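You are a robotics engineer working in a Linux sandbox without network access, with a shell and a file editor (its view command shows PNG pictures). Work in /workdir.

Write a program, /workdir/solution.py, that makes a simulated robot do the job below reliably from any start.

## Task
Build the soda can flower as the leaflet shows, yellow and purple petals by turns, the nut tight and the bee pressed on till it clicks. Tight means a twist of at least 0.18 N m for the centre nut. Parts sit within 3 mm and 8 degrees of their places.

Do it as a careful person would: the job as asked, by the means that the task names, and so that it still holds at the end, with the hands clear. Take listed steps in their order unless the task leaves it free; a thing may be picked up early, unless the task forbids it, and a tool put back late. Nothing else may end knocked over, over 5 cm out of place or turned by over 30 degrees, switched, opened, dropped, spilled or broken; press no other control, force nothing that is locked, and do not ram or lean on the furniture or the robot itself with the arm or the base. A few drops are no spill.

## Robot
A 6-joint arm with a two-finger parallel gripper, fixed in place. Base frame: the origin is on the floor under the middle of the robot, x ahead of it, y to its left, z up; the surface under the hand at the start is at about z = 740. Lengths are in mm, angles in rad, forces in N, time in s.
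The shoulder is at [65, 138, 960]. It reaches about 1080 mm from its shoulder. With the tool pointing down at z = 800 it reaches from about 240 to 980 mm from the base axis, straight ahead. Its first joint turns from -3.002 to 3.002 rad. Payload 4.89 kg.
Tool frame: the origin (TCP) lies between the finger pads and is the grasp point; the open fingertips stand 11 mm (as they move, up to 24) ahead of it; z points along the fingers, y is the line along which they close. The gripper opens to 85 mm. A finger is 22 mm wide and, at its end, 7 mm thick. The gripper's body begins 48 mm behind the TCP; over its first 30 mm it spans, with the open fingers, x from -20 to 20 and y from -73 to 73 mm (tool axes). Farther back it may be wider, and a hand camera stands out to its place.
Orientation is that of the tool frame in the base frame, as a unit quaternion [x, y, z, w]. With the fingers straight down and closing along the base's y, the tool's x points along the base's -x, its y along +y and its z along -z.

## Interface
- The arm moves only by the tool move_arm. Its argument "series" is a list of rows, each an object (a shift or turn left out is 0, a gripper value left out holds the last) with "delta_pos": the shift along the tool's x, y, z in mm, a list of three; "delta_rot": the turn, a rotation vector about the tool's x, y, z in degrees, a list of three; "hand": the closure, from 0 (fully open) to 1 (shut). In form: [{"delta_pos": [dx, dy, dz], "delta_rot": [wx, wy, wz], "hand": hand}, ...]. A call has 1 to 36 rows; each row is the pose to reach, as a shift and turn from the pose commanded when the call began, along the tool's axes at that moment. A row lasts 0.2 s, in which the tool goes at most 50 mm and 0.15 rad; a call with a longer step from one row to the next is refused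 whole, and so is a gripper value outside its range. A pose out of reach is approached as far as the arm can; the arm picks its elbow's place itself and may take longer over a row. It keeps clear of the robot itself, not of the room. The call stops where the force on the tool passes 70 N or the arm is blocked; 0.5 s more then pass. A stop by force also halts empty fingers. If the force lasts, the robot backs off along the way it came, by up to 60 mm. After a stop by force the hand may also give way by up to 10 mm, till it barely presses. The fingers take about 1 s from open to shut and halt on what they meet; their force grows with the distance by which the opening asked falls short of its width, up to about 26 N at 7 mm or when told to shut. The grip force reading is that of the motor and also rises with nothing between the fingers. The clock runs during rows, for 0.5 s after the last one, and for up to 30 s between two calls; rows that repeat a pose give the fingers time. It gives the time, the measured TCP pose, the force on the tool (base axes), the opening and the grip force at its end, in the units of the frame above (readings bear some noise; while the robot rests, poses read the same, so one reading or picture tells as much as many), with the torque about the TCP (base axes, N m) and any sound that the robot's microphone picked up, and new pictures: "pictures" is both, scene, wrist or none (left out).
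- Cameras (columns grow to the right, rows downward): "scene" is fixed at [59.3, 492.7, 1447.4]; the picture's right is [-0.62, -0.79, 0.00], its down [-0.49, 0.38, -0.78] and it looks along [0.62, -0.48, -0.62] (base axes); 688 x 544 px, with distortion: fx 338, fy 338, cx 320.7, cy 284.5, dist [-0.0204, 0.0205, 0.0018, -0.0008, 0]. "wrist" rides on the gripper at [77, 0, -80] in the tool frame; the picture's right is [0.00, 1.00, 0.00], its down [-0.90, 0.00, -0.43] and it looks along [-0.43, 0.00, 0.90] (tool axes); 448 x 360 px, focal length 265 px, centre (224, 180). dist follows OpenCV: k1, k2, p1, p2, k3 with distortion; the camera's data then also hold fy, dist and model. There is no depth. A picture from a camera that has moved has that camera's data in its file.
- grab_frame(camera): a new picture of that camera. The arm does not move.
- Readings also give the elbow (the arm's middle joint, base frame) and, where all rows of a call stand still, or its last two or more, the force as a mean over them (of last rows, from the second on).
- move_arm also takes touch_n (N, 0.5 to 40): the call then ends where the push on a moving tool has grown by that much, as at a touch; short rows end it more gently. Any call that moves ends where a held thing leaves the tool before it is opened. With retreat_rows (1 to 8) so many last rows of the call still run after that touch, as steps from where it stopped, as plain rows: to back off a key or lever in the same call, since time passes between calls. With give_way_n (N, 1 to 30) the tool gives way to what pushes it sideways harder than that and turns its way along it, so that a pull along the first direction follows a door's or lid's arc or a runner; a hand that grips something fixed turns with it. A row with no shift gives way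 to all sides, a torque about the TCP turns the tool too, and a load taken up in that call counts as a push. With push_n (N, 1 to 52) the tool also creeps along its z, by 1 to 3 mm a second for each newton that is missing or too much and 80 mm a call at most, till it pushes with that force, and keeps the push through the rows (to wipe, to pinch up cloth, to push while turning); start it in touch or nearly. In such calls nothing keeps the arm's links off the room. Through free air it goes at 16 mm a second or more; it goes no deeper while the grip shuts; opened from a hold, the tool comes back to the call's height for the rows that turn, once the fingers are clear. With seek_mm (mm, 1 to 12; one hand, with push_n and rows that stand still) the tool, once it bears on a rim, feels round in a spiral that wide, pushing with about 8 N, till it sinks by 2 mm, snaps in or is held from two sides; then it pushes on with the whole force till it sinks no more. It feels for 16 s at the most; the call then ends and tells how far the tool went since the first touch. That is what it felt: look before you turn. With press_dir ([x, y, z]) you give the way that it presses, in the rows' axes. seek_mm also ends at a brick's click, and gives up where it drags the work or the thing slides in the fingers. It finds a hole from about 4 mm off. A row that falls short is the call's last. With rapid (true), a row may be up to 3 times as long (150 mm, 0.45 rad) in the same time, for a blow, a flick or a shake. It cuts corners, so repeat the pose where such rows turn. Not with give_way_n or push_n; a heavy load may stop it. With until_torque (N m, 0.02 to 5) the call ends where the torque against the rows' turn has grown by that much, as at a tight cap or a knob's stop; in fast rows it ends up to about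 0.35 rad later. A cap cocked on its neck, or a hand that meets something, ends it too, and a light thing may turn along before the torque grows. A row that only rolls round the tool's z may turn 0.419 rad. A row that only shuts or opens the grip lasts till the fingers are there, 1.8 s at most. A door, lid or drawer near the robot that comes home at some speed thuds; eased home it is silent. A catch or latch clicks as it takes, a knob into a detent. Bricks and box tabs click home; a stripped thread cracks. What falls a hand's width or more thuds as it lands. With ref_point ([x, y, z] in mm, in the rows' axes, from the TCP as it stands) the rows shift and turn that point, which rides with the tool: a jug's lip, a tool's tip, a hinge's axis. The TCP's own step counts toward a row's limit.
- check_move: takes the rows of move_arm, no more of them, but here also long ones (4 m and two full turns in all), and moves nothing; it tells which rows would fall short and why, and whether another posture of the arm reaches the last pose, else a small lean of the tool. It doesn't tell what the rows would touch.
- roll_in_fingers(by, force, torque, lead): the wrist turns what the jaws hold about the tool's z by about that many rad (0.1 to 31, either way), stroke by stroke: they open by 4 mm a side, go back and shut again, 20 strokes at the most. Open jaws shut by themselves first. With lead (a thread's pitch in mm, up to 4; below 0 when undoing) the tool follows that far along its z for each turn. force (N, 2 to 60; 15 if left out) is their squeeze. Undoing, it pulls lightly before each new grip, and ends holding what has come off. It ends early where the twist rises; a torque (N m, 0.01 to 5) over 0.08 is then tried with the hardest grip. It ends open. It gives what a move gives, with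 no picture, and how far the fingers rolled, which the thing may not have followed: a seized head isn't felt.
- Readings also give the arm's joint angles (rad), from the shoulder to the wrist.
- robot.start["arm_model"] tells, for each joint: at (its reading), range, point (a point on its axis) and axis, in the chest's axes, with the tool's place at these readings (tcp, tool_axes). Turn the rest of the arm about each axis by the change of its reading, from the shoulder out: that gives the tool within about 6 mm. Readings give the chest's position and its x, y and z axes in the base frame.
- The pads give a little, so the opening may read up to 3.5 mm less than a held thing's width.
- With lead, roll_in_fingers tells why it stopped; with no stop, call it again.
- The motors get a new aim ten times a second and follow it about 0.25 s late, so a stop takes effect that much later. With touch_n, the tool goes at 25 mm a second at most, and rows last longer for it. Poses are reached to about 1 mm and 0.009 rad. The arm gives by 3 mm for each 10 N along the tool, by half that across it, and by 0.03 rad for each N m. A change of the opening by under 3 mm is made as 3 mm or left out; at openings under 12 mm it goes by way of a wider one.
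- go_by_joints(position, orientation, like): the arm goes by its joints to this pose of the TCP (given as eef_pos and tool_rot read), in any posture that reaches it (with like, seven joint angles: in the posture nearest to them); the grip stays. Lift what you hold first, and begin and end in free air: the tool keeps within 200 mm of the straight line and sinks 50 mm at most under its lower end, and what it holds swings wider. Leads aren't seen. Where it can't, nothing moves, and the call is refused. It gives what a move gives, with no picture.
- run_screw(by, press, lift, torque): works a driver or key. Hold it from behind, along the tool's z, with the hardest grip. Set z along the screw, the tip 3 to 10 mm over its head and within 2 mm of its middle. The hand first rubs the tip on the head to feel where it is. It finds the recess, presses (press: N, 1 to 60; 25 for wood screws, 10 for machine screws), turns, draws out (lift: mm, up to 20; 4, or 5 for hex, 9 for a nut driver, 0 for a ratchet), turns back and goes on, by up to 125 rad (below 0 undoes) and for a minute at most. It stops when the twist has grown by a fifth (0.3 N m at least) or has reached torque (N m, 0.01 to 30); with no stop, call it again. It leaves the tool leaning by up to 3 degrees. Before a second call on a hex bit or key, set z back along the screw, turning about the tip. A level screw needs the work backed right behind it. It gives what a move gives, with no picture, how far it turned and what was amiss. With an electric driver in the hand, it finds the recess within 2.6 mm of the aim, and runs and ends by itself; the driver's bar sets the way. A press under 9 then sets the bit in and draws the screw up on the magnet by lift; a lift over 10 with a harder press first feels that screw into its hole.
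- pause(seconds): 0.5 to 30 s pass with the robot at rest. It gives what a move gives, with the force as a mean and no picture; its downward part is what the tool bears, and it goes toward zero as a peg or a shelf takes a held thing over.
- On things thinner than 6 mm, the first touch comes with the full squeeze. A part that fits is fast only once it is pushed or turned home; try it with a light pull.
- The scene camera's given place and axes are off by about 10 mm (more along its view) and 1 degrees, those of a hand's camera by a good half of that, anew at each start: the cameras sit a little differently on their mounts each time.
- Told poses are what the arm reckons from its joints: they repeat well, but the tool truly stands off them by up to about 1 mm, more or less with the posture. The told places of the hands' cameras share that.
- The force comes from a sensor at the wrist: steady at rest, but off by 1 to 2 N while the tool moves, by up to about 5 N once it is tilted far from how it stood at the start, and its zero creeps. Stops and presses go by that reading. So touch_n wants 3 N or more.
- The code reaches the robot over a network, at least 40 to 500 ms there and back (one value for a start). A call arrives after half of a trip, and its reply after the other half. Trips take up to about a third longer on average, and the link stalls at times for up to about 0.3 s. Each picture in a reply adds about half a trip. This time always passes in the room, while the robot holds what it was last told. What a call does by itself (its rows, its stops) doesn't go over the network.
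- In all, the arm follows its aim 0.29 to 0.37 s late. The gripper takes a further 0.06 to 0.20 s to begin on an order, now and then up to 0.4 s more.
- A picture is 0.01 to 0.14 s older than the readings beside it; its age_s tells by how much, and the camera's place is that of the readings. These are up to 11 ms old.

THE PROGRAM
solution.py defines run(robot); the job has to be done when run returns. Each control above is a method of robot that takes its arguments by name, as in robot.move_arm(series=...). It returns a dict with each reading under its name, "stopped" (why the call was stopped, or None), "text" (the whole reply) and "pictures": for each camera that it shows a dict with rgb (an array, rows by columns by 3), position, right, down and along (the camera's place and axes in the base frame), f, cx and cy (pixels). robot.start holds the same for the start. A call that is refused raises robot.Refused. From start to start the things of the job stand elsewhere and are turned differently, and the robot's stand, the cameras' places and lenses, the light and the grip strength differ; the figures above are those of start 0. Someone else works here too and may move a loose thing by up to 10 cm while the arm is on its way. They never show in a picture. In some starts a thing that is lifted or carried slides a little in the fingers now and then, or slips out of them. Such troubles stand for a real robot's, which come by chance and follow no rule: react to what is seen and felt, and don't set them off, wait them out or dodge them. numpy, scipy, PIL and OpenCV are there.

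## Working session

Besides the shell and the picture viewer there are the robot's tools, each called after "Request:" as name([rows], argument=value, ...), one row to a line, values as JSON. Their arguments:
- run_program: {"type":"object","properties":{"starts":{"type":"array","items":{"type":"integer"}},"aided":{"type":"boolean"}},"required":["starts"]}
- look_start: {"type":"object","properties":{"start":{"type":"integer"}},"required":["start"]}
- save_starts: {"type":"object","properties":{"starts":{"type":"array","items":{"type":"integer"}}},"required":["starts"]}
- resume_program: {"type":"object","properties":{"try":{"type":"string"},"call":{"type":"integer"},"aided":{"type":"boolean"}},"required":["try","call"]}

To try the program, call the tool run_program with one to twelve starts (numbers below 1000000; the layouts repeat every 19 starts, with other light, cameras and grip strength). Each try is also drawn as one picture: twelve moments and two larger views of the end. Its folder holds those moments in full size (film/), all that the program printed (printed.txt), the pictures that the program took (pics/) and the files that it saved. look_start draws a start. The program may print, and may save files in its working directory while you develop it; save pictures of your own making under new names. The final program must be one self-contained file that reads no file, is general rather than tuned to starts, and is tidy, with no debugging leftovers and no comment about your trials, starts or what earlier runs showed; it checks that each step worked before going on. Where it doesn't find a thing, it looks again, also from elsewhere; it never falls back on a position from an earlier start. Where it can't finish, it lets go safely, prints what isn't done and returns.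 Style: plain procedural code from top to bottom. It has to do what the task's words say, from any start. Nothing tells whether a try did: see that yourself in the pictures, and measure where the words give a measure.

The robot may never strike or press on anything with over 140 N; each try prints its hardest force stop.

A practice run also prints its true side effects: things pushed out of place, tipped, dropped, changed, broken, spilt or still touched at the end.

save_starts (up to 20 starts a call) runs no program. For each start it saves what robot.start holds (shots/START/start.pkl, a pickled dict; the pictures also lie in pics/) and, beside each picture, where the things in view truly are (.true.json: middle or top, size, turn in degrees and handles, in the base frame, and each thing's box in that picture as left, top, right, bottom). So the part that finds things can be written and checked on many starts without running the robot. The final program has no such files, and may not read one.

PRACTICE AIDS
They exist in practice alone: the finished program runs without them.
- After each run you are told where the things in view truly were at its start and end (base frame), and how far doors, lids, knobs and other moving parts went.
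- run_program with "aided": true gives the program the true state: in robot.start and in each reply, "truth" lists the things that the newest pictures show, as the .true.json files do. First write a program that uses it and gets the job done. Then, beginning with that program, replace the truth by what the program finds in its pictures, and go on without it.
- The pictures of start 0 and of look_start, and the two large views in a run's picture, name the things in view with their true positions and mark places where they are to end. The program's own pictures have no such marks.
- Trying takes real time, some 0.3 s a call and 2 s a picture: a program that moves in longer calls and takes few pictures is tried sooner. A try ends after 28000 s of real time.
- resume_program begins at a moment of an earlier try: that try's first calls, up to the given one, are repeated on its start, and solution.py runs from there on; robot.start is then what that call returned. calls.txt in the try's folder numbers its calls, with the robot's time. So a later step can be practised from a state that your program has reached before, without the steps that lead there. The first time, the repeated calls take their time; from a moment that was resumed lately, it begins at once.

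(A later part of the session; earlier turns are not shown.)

```bash
cd /workdir && ls && wc -l src/*.py && cat build.sh
```

```text
build.sh
cal1.py
col.py
data
dev.py
e.py
e1.py
e2.py
e3.py
ed.py
ev.py
found.pkl
lib0.py
mont.py
mos.py
petalfit.py
pics
pol.py
queue.txt
res.sh
runs
s.sh
sb.py
shots
show.py
solution.py
src
src_bak_a
src_bak_b
src_bak_c
src_bak_d
start0
t1.py
t10.py
t11.py
t12.py
t13.py
t14.py
t15.py
t16.py
t17.py
t18.py
t19.py
t2.py
t20.py
t21.py
t22.py
t23.py
t3.py
t30.py
t31.py
t32.py
t33.py
t34.py
t35.py
t36.py
t37.py
t38.py
t39.py
t4.py
t40.py
t41.py
t42.py
t43.py
t44.py
t45.py
t46.py
t47.py
t48.py
t49.py
t5.py
t50.pkl
t50.py
t6.py
t60.py
t61.py
t62.py
t7.py
t70.py
t71.py
t72.py
t73.py
t74.py
t75.py
t76.py
t77.py
t8.py
t80.py
t9.py
tl.py
v
    14 src/10_head.py
   210 src/20_motion.py
   208 src/30_vision.py
   270 src/40_parts.py
   131 src/50_survey.py
   322 src/60_plan.py
   603 src/70_actions.py
   110 src/80_run.py
    22 src/exp_survey.py
    14 src/exp_util.py
    85 src/x_dev.py
    46 src/x_exp1.py
    29 src/x_exp10.py
    23 src/x_exp2.py
    26 src/x_exp3.py
    13 src/x_exp4.py
    29 src/x_exp5.py
    14 src/x_exp6.py
    27 src/x_exp7.py
    37 src/x_exp8.py
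    34 src/x_exp9.py
    26 src/x_res.py
    37 src/x_res2.py
    50 src/x_res3.py
    37 src/x_res4.py
    31 src/x_res5.py
  2448 total
#!/bin/bash
cd /workdir; cat src/[0-9]*.py > solution.py; [ "$1" = dev ] && cat src/x_dev.py >> solution.py; python3 -c "import ast;ast.parse(open('solution.py').read())"; wc -l solution.py
```

```bash
cd /workdir && cat src/10_head.py src/20_motion.py
```

```text
"""Builds the soda can flower with one arm and its wrist camera.

Lengths are in mm, angles in degrees unless a name says otherwise. A pose is a
pair (position, rotation matrix) in the base frame.
"""
from types import SimpleNamespace

import cv2
import numpy as np
from scipy.optimize import least_squares
from scipy.spatial import cKDTree
from scipy.spatial.distance import cdist
from scipy.spatial.transform import Rotation

# ---------------------------------------------------------------- geometry

UP = np.array([0.0, 0.0, 1.0])
TOOL_DOWN = np.diag([-1.0, 1.0, -1.0])
CAMERA_AT = np.array([77.0, 0.0, -80.0])
CAMERA_AXES = np.array([[0.0, 1.0, 0.0], [-0.9028, 0.0, -0.43], [-0.43, 0.0, 0.9028]]).T

state = SimpleNamespace()


class Stuck(Exception):
    """The job cannot go on."""


class Setback(Exception):
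    """A step did not work, or a thing is not where it was; a new look round may help."""


def unit(v):
    return v / (np.linalg.norm(v, axis=-1, keepdims=True) + 1e-12)


def wrap(angle, period=360.0):
    return (angle + period / 2) % period - period / 2


def turn(vector):
    """Rotation matrix of a rotation vector in degrees."""
    return Rotation.from_rotvec(np.radians(vector)).as_matrix()


def heading(v):
    return np.degrees(np.arctan2(v[1], v[0]))


def spoke(angle):
    """Level unit vectors at these headings."""
    a = np.radians(angle)
    return np.stack([np.cos(a), np.sin(a), 0.0 * a], -1)


def angle_between(a, b):
    return np.degrees(np.arccos(np.clip(unit(a) @ unit(b), -1, 1)))


def level(point, z):
    return np.array([point[0], point[1], z], float)


def apart(a, b):
    return np.hypot(a[0] - b[0], a[1] - b[1])


def attitude(yaw, pitch=0.0, roll=0.0):
    return turn([0, 0, yaw]) @ turn([0, pitch, 0]) @ turn([roll, 0, 0])


def compose(outer, inner):
    return outer[0] + outer[1] @ inner[0], outer[1] @ inner[1]


def inverse(pose):
    return -pose[1].T @ pose[0], pose[1].T


def shifted(pose, shift):
    return pose[0] + shift, pose[1]


def backed(pose, distance):
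    """The tool pose drawn back along its fingers."""
    return shifted(pose, -distance * pose[1][:, 2])


def swing(a, b):
    """The angle between two orientations."""
    return np.degrees(np.arccos(np.clip((np.trace(a.T @ b) - 1) / 2, -1, 1)))


def downward(yaw=0.0, pitch=0.0):
    """Tool pointing down; its camera looks along the heading yaw, raised by pitch."""
    return attitude(yaw, -pitch) @ TOOL_DOWN


def fingertip(gap):
    """How far the fingertips stand ahead of the TCP at this opening."""
    return np.interp(gap, [0, 14, 26, 43, 60, 85], [24.0, 24.1, 23.7, 22.2, 19.0, 11.0])


# ---------------------------------------------------------------- arm

def arm_posture(p, R):
    """First and last joint angle, spare reach (none if the arm would meet itself), and points along the wrist and forearm."""
    centre = p - 242 * R[:, 2]
    out = centre - state.shoulder
    first = heading(out) - np.degrees(np.arcsin(min(1.0, 133.5 / np.hypot(out[0], out[1]))))
    side = spoke(first + 90)
    inward = unit(np.cross(side, R[:, 2]))
    last = np.degrees(np.arctan2(np.cross(inward, R[:, 0]) @ R[:, 2], inward @ R[:, 0]))
    knuckle = centre + 100 * inward
    forearm_end = knuckle - 133.5 * side
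    span = np.linalg.norm(forearm_end - state.shoulder)
    links = np.array([centre, knuckle, knuckle - 70 * side, forearm_end])
    folded = min(span, np.hypot(out[0], out[1])) < 190 or abs(R[:, 2] @ side) > 0.87
    return first, last, -np.inf if folded else 812 - span, links


def lean_and_yaw(p, R):
    """Splits an orientation into a lean from the vertical and a yaw that the last joint can follow."""
    axis = np.cross(-UP, R[:, 2])
    lean = unit(axis) * angle_between(-UP, R[:, 2])
    yaw = heading((turn(-lean) @ R @ TOOL_DOWN)[:, 0])
    first, last, _, _ = arm_posture(p, R)
    return lean, first - last + wrap(yaw - first + last)


def poses_between(start, end, step=45.0):
    (p0, R0), (p1, R1) = start, end
    lean0, yaw0 = lean_and_yaw(p0, R0)
    lean1, yaw1 = lean_and_yaw(p1, R1)
    sweep = np.linalg.norm(lean1 - lean0) + abs(yaw1 - yaw0)
    count = int(max(1, np.ceil(np.linalg.norm(p1 - p0) / step), np.ceil(sweep / 7.8)))
    return [(p0 + s * (p1 - p0), turn(lean0 + s * (lean1 - lean0)) @ downward(yaw0 + s * (yaw1 - yaw0)))
            for s in np.arange(1, count + 1) / count]


def tool_pose():
    return np.array(state.reply["eef_pos"], float), Rotation.from_quat(state.reply["tool_rot"]).as_matrix()


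def finger_gap():
    return state.reply["finger_gap"]


def take_reply(reply, aim=None):
    """Keeps the reply and follows the commanded pose, which the rows are counted from."""
    state.reply = reply
    state.clicks += any(line.startswith("heard") and ("snap" in line or "click" in line) for line in reply["text"].splitlines())
    p, R = tool_pose()
    if aim is None or reply["stopped"] or np.linalg.norm(p - aim[0]) > 2.5:
        state.aim = (p, R)
    else:
        drift = Rotation.from_matrix(R @ aim[1].T).as_rotvec(degrees=True)
        state.aim = (aim[0] + 0.3 * (p - aim[0]), turn(0.3 * drift) @ aim[1])
    return reply


def run_poses(poses, gap=None, look=False, **options):
    """Drives through the poses; tells whether the arm got to the end."""
    for begin in range(0, len(poses), 36):
        p0, R0 = state.aim
        part = poses[begin:begin + 36]
        rows = [{"delta_pos": (R0.T @ (p - p0)).tolist(),
                 "delta_rot": Rotation.from_matrix(R0.T @ R).as_rotvec(degrees=True).tolist()} for p, R in part]
        if gap is not None:
            for row in rows:
                row["hand"] = float(np.clip(1 - gap / 85, 0, 1))
        pictures = "wrist" if look and begin + 36 >= len(poses) else "none"
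        reply = take_reply(state.robot.move_arm(series=rows, pictures=pictures, **options), part[-1])
        if state.load and "left the tool" in (reply["stopped"] or ""):
            kind, state.load = state.load.kind, None
            raise Setback("the " + kind + " slipped out of the fingers")
        if reply["stopped"] or np.linalg.norm(tool_pose()[0] - part[-1][0]) > 8:
            return False
    return True


def move(pose, step=45.0, **options):
    """Straight move of the TCP."""
    poses = poses_between(state.aim, pose, step)
    return run_poses(poses + poses[-1:], **options)


def feel(pose, step=4.5, force=4):
    """Slow straight move that ends at a touch; tells whether it met nothing."""
    return run_poses(poses_between(state.aim, pose, step), touch_n=force)


def hover(pose, miss, look=False):
    """Comes to rest at the tool pose; miss gives the error that is left, and its ratio to what is allowed.

    The joints stick, so the tool comes down the same way again and again until it stands true.
    """
    side = spoke(heading(pose[0]) + 45)
    move(shifted(pose, 6 * UP), step=12)
    correction = -6 * UP
    for attempt in range(16):
        run_poses([shifted(state.aim, correction + shift) for shift in (6 * UP + 4.5 * side, 6 * UP, 3 * UP, 0, 0, 0)], look=look)
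        error, ratio = miss()
        if ratio < 1 + attempt / 12:
            break
        correction = -error * max(0.25, 0.8 / (1 + attempt))
    return error


def sink(z, force):
    """Goes straight down to this height in short steps; tells whether it got there with less than this force."""
    rest = np.array(state.reply["wrist_force"])
    for steps_left in range(int(np.ceil((tool_pose()[0][2] - z) / 2.2)), 0, -1):
        run_poses([shifted(state.aim, (z - tool_pose()[0][2]) / steps_left * UP)] * 2)
        if np.linalg.norm(state.reply["wrist_force"] - rest) > force:
            return False
    return True


def set_gap(gap, look=False):
    run_poses([state.aim], gap=gap, look=look)
    return finger_gap()
```

```bash
cd /workdir && cat src/70_actions.py
```

```text
# ---------------------------------------------------------------- looking

SURVEY = ([(410, y, -12) for y in (280, 80, -120, -320, -520)] + [(570, y, -12) for y in (-520, -320, -120, 80, 280)]
          + [(690, 280, 3), (700, 80, 3), (700, -120, 3), (690, -320, 3), (660, -520, 8)])
EDGES = ([(270, y, 0.3) for y in (320, 110, -100, -310, -520)] + [(480, -700, -0.3), (760, -680, -0.7)]
         + [(1000, y, -0.7) for y in (-420, -120, 180)] + [(760, 420, -0.4), (480, 420, -0.2)])


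def go(pose, gap=None, look=False):
    """Travels to the pose; gives the view from there if asked for."""
    if not travel(pose, gap, look):
        raise Setback("the arm found no way through")
    return take_view(state.reply) if look else None


def look_from(target, towards_eye, distance, gap=85):
    pose = viewpoint(target, towards_eye, distance, gap)
    return [take_view(state.reply)] if pose and travel(pose, gap, look=True) else []


def rise():
    """Draws the hand back and up, clear of all that is on the table."""
    move(backed(state.aim, 30), step=15)
    for _ in range(3):
        if travel(within_reach((state.aim[0], downward(lean_and_yaw(*state.aim)[1])), 1060)):
            return
        feel(backed(state.aim, 50), force=6)
    feel(within_reach(state.aim, 1060), force=8)


def look_round():
    """Takes pictures of the whole table from above."""
    rise()
    replies = []
    for x, y, pitch in SURVEY:
        R = downward(0, pitch)
        if move((np.array([x, y, 1130.0]) - R @ CAMERA_AT, R), gap=85, look=True):
            replies.append(state.reply)
    if state.tint is None:
        state.tint = table_tint([reply["pictures"]["wrist"]["rgb"] for reply in replies[:10]])
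    return [take_view(reply) for reply in replies]


def flower_spheres():
    return np.vstack([np.zeros((0, 4))] + [spheres_of(kind, shifted(pose, state.stand)) for kind, pose in state.built.values()])


def blank_out(view):
    """Marks as hidden what the flower covers in the view."""
    for sphere in flower_spheres():
        depth = (sphere[:3] - view.eye) @ view.axes[:, 2]
        if depth > 40:
            middle = [int(v) for v in project(view, sphere[:3])]
            cv2.circle(view.labels, middle, int(view.f * (sphere[3] + 5) / depth), HIDDEN, -1)
    return view


def still_needed(kind):
    return NEEDED[kind] - sum(built == kind for built, _ in state.built.values())


def is_missing(kind):
    """Whether a part that could be of this kind is neither built in nor known to lie on the table."""
    def short_of(kinds):
        return sum(map(still_needed, kinds)) > sum(part.kind in kinds or TUMBLED.get(part.kind) == kinds for part in state.loose)

    return kind != "stand" and short_of(TUMBLED.get(kind, (kind,))) and (kind not in PETALS or short_of(PETALS))


def take_stock(views):
    """Finds the loose parts in the views."""
    for view in views:
        blank_out(view)
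    state.loose = [part for kind in NEEDED if kind != "stand" and still_needed(kind) > 0
                   for part in find_parts(kind, views, SHAPES[kind].sure)[:still_needed(kind)]]


def is_new(part):
    return all(apart(a, b) > 16 for other in state.loose
               for a, b in [(part.pose[0], other.pose[0]), (middle_of(part.kind, part.pose), middle_of(other.kind, other.pose))])


def candidates(views, least):
    """The missing parts, upright or fallen over, that the views seem to show; the likeliest first."""
    parts = [part for kind in filter(is_missing, SHAPES) for part in find_parts(kind, views, least * SHAPES[kind].sure)]
    return sorted(filter(is_new, parts), key=lambda part: -part.score / SHAPES[part.kind].sure)


def look_at(middle, away, within=50):
    """Looks closely at a place on the table from two sides; tells whether a missing part lies there."""
    close = [blank_out(view) for side in (-35, 35) for view in look_from(middle, UP + 0.7 * spoke(away + side), 180)]
    found = [part for part in candidates(close, 1) if apart(middle_of(part.kind, part.pose), middle) < within][:1]
    state.loose += found
    return bool(found)


def look_closer(views):
    """Looks closely at whatever may be a missing part."""
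    for likely in candidates(views, 0.6)[:8]:
        if is_missing(likely.kind) and is_new(likely):
            look_at(middle_of(likely.kind, likely.pose), heading(likely.pose[1][:, 2]))


def complete_stock(views):
    """Searches for the parts that the views did not show: fallen over, at the table's edges or under the flower."""
    look_closer(views)
    if any(map(is_missing, SHAPES)):
        sights = [(np.array([x, y, TABLE_Z]), UP + lean * spoke(heading((x, y))), 370) for x, y, lean in EDGES]
        sights += [(state.stand + 90 * spoke(side), UP + 0.9 * spoke(side), 290) for side in range(30, 360, 60)]
        views = views + [view for sight in sights for view in look_from(*sight)]
        take_stock(views)
        look_closer(views)


def get_bearings():
    """Maps the table, calibrates the camera and finds the stand and the parts."""
    views = look_round()
    for calibrated in (False, True):
        map_table(views)
        stands, hubs = (find_parts(kind, views, 0.3, 4 if calibrated else 1) for kind in ("stand", "hub"))
        if not stands or not hubs:
            raise Setback("the stand or the hub is not in sight")
        state.stand = level(stands[0].pose[0], TABLE_Z)
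        take_stock(views)
        map_obstacles()
        if not calibrated:
            middle = hubs[0].pose[0] + HUB_THICK * UP
            close = [view for side in (-90, 0, 90)
                     for view in look_from(middle, UP - 0.45 * spoke(heading(middle) + side), 190)]
            for _ in range(3):
                used, error = calibrate(close + views_of(middle, views, 5), hubs[0])
            yaws = [heading(view.R[:, 0]) for view in used]
            if len(used) < 4 or error > 0.6 or np.linalg.norm(spoke(np.array(yaws)).mean(0)) > 0.92:
                raise Setback("the camera is not calibrated")
            for view in views:
                place_camera(view, state.mount)
    complete_stock(views)
    map_obstacles()
    state.axis = arm_posture(state.stand + 200 * UP, downward())[0] + 18


def unblocked(outline, pose, spheres):
    """The outline without the points that the spheres hide from the eye."""
    centres = (spheres[:, :3] - pose[0]) @ pose[1]

    def seen(eye):
        points, tangents = outline(eye)
        offsets = centres - points[:, None]
        along = (offsets * unit(eye - points)[:, None]).sum(2)
        free = ~((along > spheres[:, 3]) & ((offsets ** 2).sum(2) - along ** 2 < spheres[:, 3] ** 2)).any(1)
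        return points[free], tangents[free]

    return seen


def in_the_way(view):
    """Spheres round all that may hide a part of the flower in this view."""
    held = [spheres_of(state.load.kind, compose((view.p, view.R), state.load.held))] if state.load else []
    return np.vstack([flower_spheres(), *held])


def edge_share(outline, pose, views):
    """How much of the outline lies on edges in the views, at this very pose."""
    return fit_pose(outline, pose, views, [0.3] * 6, reaches=(1.5,))[0]


def track_stand(views):
    """Follows the pot and its stem; tells whether the views, and the newest by itself, show them."""
    guess = state.stand, np.eye(3)
    outline = unblocked(lambda eye: joined(stand_outline(eye), stem_outline(eye)), guess, in_the_way(views[0]))
    share, pose = fit_pose(outline, guess, views, [3, 3, 0.3, 0.01, 0.01, 0.01])
    if min(share, edge_share(outline, pose, views[-1:])) < 0.3:
        return False
    state.stand = level(pose[0], TABLE_Z)
    return True


def set_hub(pose, colours):
    """Notes where the hub is, and the petals in its slots."""
    state.stand = level(pose[0], TABLE_Z)
    hub = (pose[0][2] - TABLE_Z) * UP, attitude(heading(pose[1][:, 0]))
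    state.built = {name: entry for name, entry in state.built.items() if name not in range(10)}
    state.built["hub"] = "hub", hub
    state.built.update({index: (colour, slot_pose(index, hub)) for index, colour in colours.items()})


def track_hub(views):
    """Follows the hub on the stem, and the petals with it; tells whether the views show it."""
    colours = {index: state.built[index][0] for index in range(10) if index in state.built}
    free = [index for index in range(10) if index not in colours]
    p, R = hub_pose()
    spheres = in_the_way(views[-1])
    spheres = spheres[spheres[:, 2] > p[2] + 9]
    fits = []
    for yaw in (0, -4, 4, -8, 8, -12, 12, -16, 16):
        guess = p, turn([0, 0, yaw]) @ R
        outline = unblocked(lambda eye: hub_outline(eye, free), guess, spheres)
        share, pose = fit_pose(outline, guess, views, [3, 3, 0.8, 0.3, 0.3, 3], reaches=(5, 3, 2, 1.5))
        fits.append((share * slot_match(pose, views), pose))
    score, pose = max(fits, key=lambda fit: fit[0])
    if score > 0.33:
        outline = unblocked(lambda eye: raised_hub_outline(eye, free), pose, spheres)
        _, pose = fit_pose(outline, pose, list(map(without_wood, views)), [1, 1, 0.8, 0.3, 0.3, 1.5], reaches=(2, 1.5, 1.5))
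        set_hub(pose, colours)
    return score > 0.33


def count_petals(views):
    """Reads from the views which slots hold which petals; yellow ones count as the even slots."""
    hub, colours = hub_pose(), {}
    for index in range(10):
        seats = [compose(slot_pose(index, hub), (z * UP, attitude(0, pitch))) for z, pitch in ((0, 4), (5, 11))]
        score, colour = max((pose_match(SHAPES[colour].marks[:2], seat, views), colour) for colour in PETALS for seat in seats)
        if score > 0.55:
            colours[index] = colour
    if sum(colour != PETALS[index % 2] for index, colour in colours.items()) > len(colours) / 2:
        hub, colours = (hub[0], hub[1] @ attitude(36)), {(index - 1) % 10: colour for index, colour in colours.items()}
    set_hub(hub, colours)


def crooked_petals(views):
    """The poses of the petals that stand too high or askew in their slots."""
    crooked = []
    for index in [index for index in range(10) if index in state.built]:
        seat = slot_pose(index, hub_pose())
        guesses = [compose(seat, (z * UP, attitude(0, pitch))) for z, pitch in ((0, 2), (4, 10), (2, -6))]
        share, pose = max((fit_pose(petal_outline, guess, views, [0.5, 0.5, 2, 1.5, 4, 2], seat[1]) for guess in guesses), key=lambda fit: fit[0])
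        if share > 0.6 and (pose[0][2] - seat[0][2] > 2.8 or swing(pose[1], seat[1]) > 7.5):
            crooked.append(pose)
    return crooked


def is_seated(name, views):
    """Whether the views show a part of the stack at its place on the stem."""
    kind, pose = state.built[name]
    shape, (p, R) = SHAPES[kind], shifted(pose, state.stand)
    guesses = [(p, attitude(yaw) @ R) for yaw in ((0, -8, 8, -16, 16, -24, 24) if shape.period else (0,))]
    share, pose = max((fit_pose(shape.outline, guess, views, [0.5, 0.5, 1.5, 0.5, 0.5, 4]) for guess in guesses), key=lambda fit: fit[0])
    return share > 0.35 and abs(pose[0][2] - p[2]) < 3.5 and pose_match(shape.marks[:1], pose, views) > 0.25


def track_flower(views):
    return track_hub(views) if "hub" in state.built else track_stand(views)


def stem_top(view):
    """Where the stem's end is, by a view from above and by what stands round it."""
    share, pose = fit_pose(stem_outline, (state.stand, np.eye(3)), [view], [1, 1, 0.01, 0.01, 0.01, 0.01], reaches=(3, 2, 1.5))
    seen = share > 0.55 and apart(pose[0], state.stand) < 2
    return level((pose[0] + state.stand) / 2 if seen else state.stand, STEM_TOP)


def find_flower():
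    """Looks for the stand, or the hub once it is on, from two sides; gives the views."""
    kind = "hub" if "hub" in state.built else "stand"
    height, distance, marks = (894, 190, SHAPES[kind].marks[::2]) if kind == "hub" else (850, 250, SHAPES[kind].marks)
    for _ in range(3):
        views = [view for side in (-50, 50)
                 for view in look_from(level(state.stand, height), UP - 0.5 * spoke(heading(state.stand) + side), distance)]
        if views and track_flower(views):
            if kind == "hub":
                count_petals(views)
            return views
        wide = look_from(level(state.stand, height), UP - 0.3 * spoke(heading(state.stand)), 310)
        foot = hub_pose()[0] if kind == "hub" else state.stand
        guesses = [(foot + [x, y, 0], np.eye(3)) for x in range(-130, 131, 5) for y in range(-130, 131, 5)]
        if wide:
            state.stand = level(search_pose(marks, guesses, wide, [3, 3, 0, 0, 0, 0])[1][0], TABLE_Z)
    raise Setback("the " + kind + " is not to be found")


def recheck(part, views):
    """Measures a loose part anew in close views; one that was found again after a doubt is doubted less."""
    shape, views = SHAPES[part.kind], list(map(blank_out, views))
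    guesses = part.pose, search_pose(shape.marks, [part.pose], views, spread_of(part.kind, 2.3, 3))[1]
    score, pose = max((measure_part(part.kind, guess, views) for guess in guesses), key=lambda fit: fit[0])
    newest = max(pose_match(shape.marks, pose, views[-1:]) / 0.5, edge_share(shape.outline, pose, views[-1:]) / 0.35)
    if min(score / (0.72 * shape.sure), newest) < 0.7 ** failures_near(part.pose, 10):
        state.failed.append(part.pose)
        raise Setback("the " + part.kind + " is not where it was")
    part.score, part.pose = score, pose


def check_hold(part, view):
    """Measures how the part sits in the fingers, unless an earlier view showed that better and it has not slid since."""
    shape, view = SHAPES[part.kind], in_hand(view)
    if part.kind in PETALS:
        outline, spread, view = held_petal_outline, [0.5, 0.3, 0.4, 0.7, 1.5, 3], without_wood(view)
    else:
        outline, spread = shape.outline, [1.5, 0.3, 0.7, 0.3, 1.5, 3 if shape.period else 0.01]
    (p, R), fits = part.gripped, []
    for slide in (0, 2.5, 4.5, 6.5):
        for yaw in (0, -5, 5, -10, 10) if shape.period and part.kind != "bee" else (0,):
            share, pose = fit_pose(outline, (p + slide * UP, R @ attitude(yaw)), [view], spread)
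            fits.append((share - 0.005 * abs(yaw) - 0.08 * (slide > 0) - 0.06 * (pose[0][0] - p[0]) ** 2, share, pose))
    _, share, pose = max(fits, key=lambda fit: fit[0])
    if share > part.clearness or share > 0.6 and np.linalg.norm(pose[0] - part.held[0]) > 1.2:
        part.held, part.clearness = pose, share


# ---------------------------------------------------------------- handling

def grip_pose(part, places):
    grip, _ = choose_grip(part, places)
    if grip is None:
        raise Setback("the " + part.kind + " cannot be gripped where it lies")
    return grip


def pick_up(part, places=None):
    """Looks closely at the part, grips it and lifts it."""
    shape, views = SHAPES[part.kind], []
    grip = grip_pose(part, places)
    if shape.play or part.kind in TUMBLED:
        side = part.pose[1][:, 1] * np.sign((state.aim[0] - part.pose[0]) @ part.pose[1][:, 1])
        side = spoke(heading(part.pose[1][:, 2]) + 35) if part.kind in TUMBLED else side
        views += look_from(middle_of(part.kind, part.pose), UP + 0.8 * side, 170)
    tool = compose(part.pose, grip)
    wide = 60 if shape.play and clearance(backed(tool, 60), 60, scenery(part)) > 0 else shape.opening
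    views.append(go(backed(tool, 60), wide, look=True))
    recheck(part, views)
    grip = grip_pose(part, places)
    go(backed(compose(part.pose, grip), 60), shape.opening)
    state.failed.append(compose(part.pose, grip))
    if not move(backed(compose(part.pose, grip), 22), step=20, look=True):
        raise Setback("the hand met something over the " + part.kind)
    recheck(part, views + [take_view(state.reply)])
    tool = compose(part.pose, grip)
    if not feel(tool) and np.linalg.norm(tool_pose()[0] - tool[0]) > 2:
        raise Setback("the fingers met something at the " + part.kind)
    gap = set_gap(48 if part.kind == "dome" else 0)
    if abs(gap - shape.width) > 2.5:
        set_gap(shape.opening)
        raise Setback("the fingers missed the " + part.kind)
    state.failed.pop()
    p, R = compose(inverse(tool_pose()), part.pose)
    part.held = part.gripped = p - [0, p[1] - inverse(grip)[0][1], 0], R
    part.clearness = 0.3
    state.loose = [other for other in state.loose if other is not part]
    state.load = part
    out = part.pose[1][:, 2] if part.kind in PETALS else UP
    if not (move(shifted(state.aim, 16 * out), step=5) and move(within_reach(state.aim, state.aim[0][2] + 30), step=15)):
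        raise Setback("the " + part.kind + " did not come along")


def holding_at(pose):
    """The tool pose that holds the load at this pose."""
    return compose(pose, inverse(state.load.held))


def imbalance(index):
    """How lopsided the hub is loaded with one more petal in this slot."""
    return np.linalg.norm(sum(spoke(36 * slot) for slot in range(10) if slot == index or slot in state.built))


def best_place(places, height, drawback=lambda name: 0.0):
    """Of the named poses the one that the hand reaches with most ease."""
    spheres = scenery()
    options = []
    for name, pose in places:
        last = arm_posture(*holding_at(shifted(pose, height * UP)))[1]
        options.append((abs(last - arm_posture(*state.aim)[1]) / 30 + abs(last) / 60 + 30 * drawback(name), (name, pose)))
    place, _ = roomiest(options, lambda place: place_room(state.load.kind, holding_at(shifted(place[1], height * UP)), spheres))
    if place is None:
        raise Setback("there is no room to place the " + state.load.kind)
    return place


def let_go(gap, clear):
    """Opens the fingers and draws them straight back."""
    set_gap(gap)
    state.load = None
    return move(backed(state.aim, clear), step=8, look=True)


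def find_again(middle, away, within):
    if not look_at(middle, away, within):
        raise Setback("a part is not where it was left")


def put_down():
    """Sets the load on the table, the right way up if the hand can hold it so, and looks how it lies."""
    part = state.load
    pose = resting_place(part)
    if pose is None:
        raise Stuck("there is no room to set the " + part.kind + " down")
    state.failed.append(pose)
    go(holding_at(shifted(pose, 40 * UP)))
    go(holding_at(shifted(pose, 14 * UP)))
    state.failed.pop()
    feel(holding_at(pose), step=3)
    let_go(SHAPES[part.kind].opening, 40)
    middle = middle_of(part.kind, pose)
    find_again(level(middle, TABLE_Z + 10), heading(-middle), 60)


def push_out(part):
    """Slides a part that cannot be gripped where it lies into the open, with shut fingers."""
    push = choose_push(part)
    if push is None:
        raise Setback("the " + part.kind + " cannot be reached where it lies")
    tool, stroke = push
    state.failed.append(tool)
    go(backed(tool, 70), 0)
    if feel(tool):
        feel(shifted(tool, stroke), force=7)
        move(shifted(state.aim, -6 * unit(stroke)), step=6)
    move(backed(state.aim, 30), step=10)
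    state.loose = [other for other in state.loose if other is not part]
    middle = level(part.pose[0] + stroke - 12 * unit(stroke), TABLE_Z + 10)
    find_again(middle, heading(middle - state.stand), 110)


def shift_part(part):
    """Brings a part to a better place on the table, or turns it the right way up."""
    state.shifts += 1
    if state.shifts > 24:
        raise Stuck("the " + part.kind + " does not come to lie well")
    if choose_grip(part)[0] is None:
        push_out(part)
    else:
        pick_up(part)
        put_down()


def show_load(pose):
    """Holds the load at this pose and measures how it sits in the fingers; gives the view."""
    part = state.load
    go(holding_at(pose))
    run_poses([state.aim], look=True)
    if abs(finger_gap() - SHAPES[part.kind].width) > 2.5:
        raise Setback("the " + part.kind + " has slipped in the fingers")
    view = take_view(state.reply)
    check_hold(part, view)
    return view


def line_up(pose, earlier=()):
    """Holds the load at this pose and measures it and the flower, in this view and the earlier ones."""
    views = [*earlier, show_load(pose)]
    if not track_flower(views):
        raise Setback("the flower is not where it was")
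    return views


def hole_miss(hole, goal):
    """How far the held part's hole, at this height in it, is off the goal."""
    error = compose(compose(tool_pose(), state.load.held), (hole * UP, np.eye(3)))[0] - goal
    return error, np.hypot(error[0], error[1]) / 0.25


def thread(part, seat, lowest=892.0):
    """Leads the held part down the stem until it is at its seat, the TCP is at its lowest or it meets something."""
    _, (_, R) = best_place(places_for(part.kind), 0)
    ahead, aside = (unit(level(holding_at((UP, R))[1][:, axis], 0)) for axis in (0, 1))
    hole = DOME_HOLE if part.kind == "dome" else 0.0
    back = 62 if part.kind in ("leaves", "calyx", "hub") else 40
    for offset in (0 * ahead, 1.2 * ahead, -1.2 * ahead, aside, -aside, 2.4 * ahead, -2.4 * ahead):
        top = stem_top(line_up((level(state.stand, STEM_TOP + 22) - back * ahead, R))[0]) + offset
        move(holding_at((top + 14 * UP, R)))
        height = 2.5 + hover(holding_at((top + (2.5 - hole) * UP, R)), lambda: hole_miss(hole, top + 2.5 * UP))[2]
        feel(shifted(state.aim, -(height + 6) * UP), step=3, force=7)
        if compose(tool_pose(), part.held)[0][2] + hole < STEM_TOP - 4:
            feel(holding_at((level(top, max(TABLE_Z + seat, lowest - part.held[0][2])), R)), force=6)
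            return R
        move(holding_at((top + 14 * UP, R)), step=5)
    raise Setback("the " + part.kind + " did not go onto the stem")


def stack_ring(part, name, seat):
    """Slides a spacer, a collar, the hub or the dome down the stem; the fingers stay above the petals' knobs."""
    R = thread(part, seat + 1.5, 933.5 if name == "dome" else 892)
    state.built[name] = part.kind, (seat * UP, R)
    let_go(SHAPES[part.kind].width + (6 if name == "dome" else 12), STEM_TOP + 35 - state.aim[0][2])
    if not (is_seated(name, [take_view(state.reply)]) or any(is_seated(name, [view]) for view in find_flower())):
        del state.built[name]
        raise Setback("the " + part.kind + " is not at its place on the stem")


def touch_stem(R):
    """Sets the held petal's tab on the stem's end, unless the bee is on; gives the TCP's height there."""
    top = level(hub_pose()[0], STEM_TOP - TAB[2])
    expected = holding_at((top, R))[0][2]
    if "bee" in state.built:
        return expected
    move(holding_at((top + 8 * UP, R)), step=20)
    feel(holding_at((top - 6 * UP, R)), step=3)
    heights = []
    for _ in range(2):
        run_poses([shifted(state.aim, -0.8 * UP)] * 2)
        heights.append(tool_pose()[0][2])
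    move(holding_at((top + 8 * UP, R)), step=4)
    if abs(np.mean(heights) - expected) > 3:
        raise Setback("the petal's tab did not meet the stem where it should")
    return np.mean(heights)


def tab_offset(view, index, touched):
    """Where the view shows the held tab's end, in the axes of its slot.

    One view does not tell how far off the tab is; the height at which it touched the stem does.
    """
    p, R = guess = hub_pose()
    free, spheres = [slot for slot in range(10) if slot not in state.built], in_the_way(view)
    outline = unblocked(lambda eye: hub_outline(eye, free), guess, spheres[spheres[:, 2] > p[2] + 9])
    share, hub = fit_pose(outline, guess, [view], [2, 2, 0.3, 0.05, 0.05, 3])
    if share < 0.3:
        raise Setback("the flower is not where it was")
    mouth, axes = slot_pose(index, hub)
    sight = compose(compose((view.p, view.R), state.load.held), (TAB_END, np.eye(3)))[0] - view.eye
    height = mouth[2] + view.p[2] - touched + STEM_OVER_HUB
    return (view.eye + sight * (height - view.eye[2]) / sight[2] - mouth) @ axes


def tab_miss(index, touched):
    """How far the held tab's end is off its place just over the slot."""
    error = tab_offset(take_view(state.reply), index, touched) - TAB_AIM
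    return slot_pose(index, hub_pose())[1] @ error, max(abs(error) / (0.18, 0.15, 0.7))


def set_petal(part):
    """Lowers the held petal's tab into a free slot of its colour without touching the hub, which would shake out the others."""
    index, seat = best_place(places_for(part.kind), 0, imbalance)
    for angle in (0, -50, 50, 180):
        pose = shifted(seat, 55 * spoke(36 * index + angle + heading(hub_pose()[1][:, 0])) + 62 * UP)
        if part.clearness < 0.75 and place_room(part.kind, holding_at(pose), scenery()) > 5:
            show_load(pose)
    views, across = [], seat[1][:, 1]
    for shift in (45 * UP + 22 * across, 45 * UP - 22 * across, 62 * UP):
        views = line_up(shifted(slot_pose(index, hub_pose()), shift), views)
    if part.clearness < 0.4 or np.linalg.norm(part.held[0] - part.gripped[0]) > 3.5:
        raise Setback("the " + part.kind + " petal has slid in the fingers")
    seat = slot_pose(index, hub_pose())
    touched = touch_stem(seat[1])
    p, R = holding_at(shifted(seat, seat[1] @ TAB_AIM))
    move((level(p, touched + 8), R), step=20)
    hover((level(p, touched - STEM_OVER_HUB + TAB_AIM[2]), R), lambda: tab_miss(index, touched), look=True)
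    if not sink(touched - STEM_OVER_HUB + TAB[2] + 0.55, 2.0):
        move(shifted(state.aim, 20 * UP), step=3)
        raise Setback("the " + part.kind + " petal did not go into its slot")
    state.built[index] = part.kind, shifted(slot_pose(index, hub_pose()), -state.stand)
    let_go(18.5, 30)


def screw_nut(part):
    """Runs the nut down the thread until it is tight."""
    thread(part, SEATS["nut"])
    state.built["nut"] = "nut", (SEATS["nut"] * UP, np.eye(3))
    state.load = None
    slide = part.held[0][2] - part.gripped[0][2]
    if slide > 1.5:
        set_gap(36)
        feel(backed(state.aim, -slide), step=2)
    for _ in range(6):
        reply = take_reply(state.robot.roll_in_fingers(by=20, force=20, torque=0.22, lead=1.25))
        if "rose to the torque" in (reply["stopped"] or ""):
            break
    else:
        move(backed(state.aim, 45), step=10)
        del state.built["nut"]
        raise Stuck("the nut does not get tight")
    move(backed(state.aim, 45), step=10, look=True)
    if not (is_seated("nut", [take_view(state.reply)]) or is_seated("nut", find_flower())):
        del state.built["nut"]
        raise Stuck("the nut is tight, but not down on the dome")


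def press_petal(pose):
    """Presses on a petal's knob with shut fingers; the hub has to be clamped by the nut."""
    top, spheres = pose[0] + KNOB_HEIGHT * pose[1][:, 2], scenery()
    tools = [(top + (fingertip(0) + 12) * UP, downward(heading(pose[1][:, 0]) + side)) for side in (90, 270, 0, 180)]
    tool, _ = roomiest([(abs(arm_posture(*tool)[1]) / 60, tool) for tool in tools], lambda tool: clearance(tool, 0, spheres))
    if tool:
        go(shifted(tool, 40 * UP), 0)
        feel(shifted(tool, -22 * UP), force=5)
        move(shifted(tool, 40 * UP), step=10)


def straighten_petals():
    """Presses home the petals that stand crooked; tells whether all sit well then."""
    for _ in range(3):
        crooked = crooked_petals(find_flower())
        if not crooked:
            return True
        for pose in crooked:
            press_petal(pose)
    return False


def press_bee(part):
    """Presses the bee's cap onto the stem's end until it clicks."""
    clicks = state.clicks
    R = thread(part, SEATS["bee"])
    for _ in range(16):
        if state.clicks == clicks and abs(state.reply["wrist_force"][2]) < 48:
            move(shifted(state.aim, -2 * UP), step=2)
    if state.clicks == clicks:
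        move(shifted(state.aim, 40 * UP), step=5)
        raise Setback("the bee did not click")
    state.built["bee"] = "bee", (SEATS["bee"] * UP, R)
    let_go(SHAPES["bee"].opening, 45)
```

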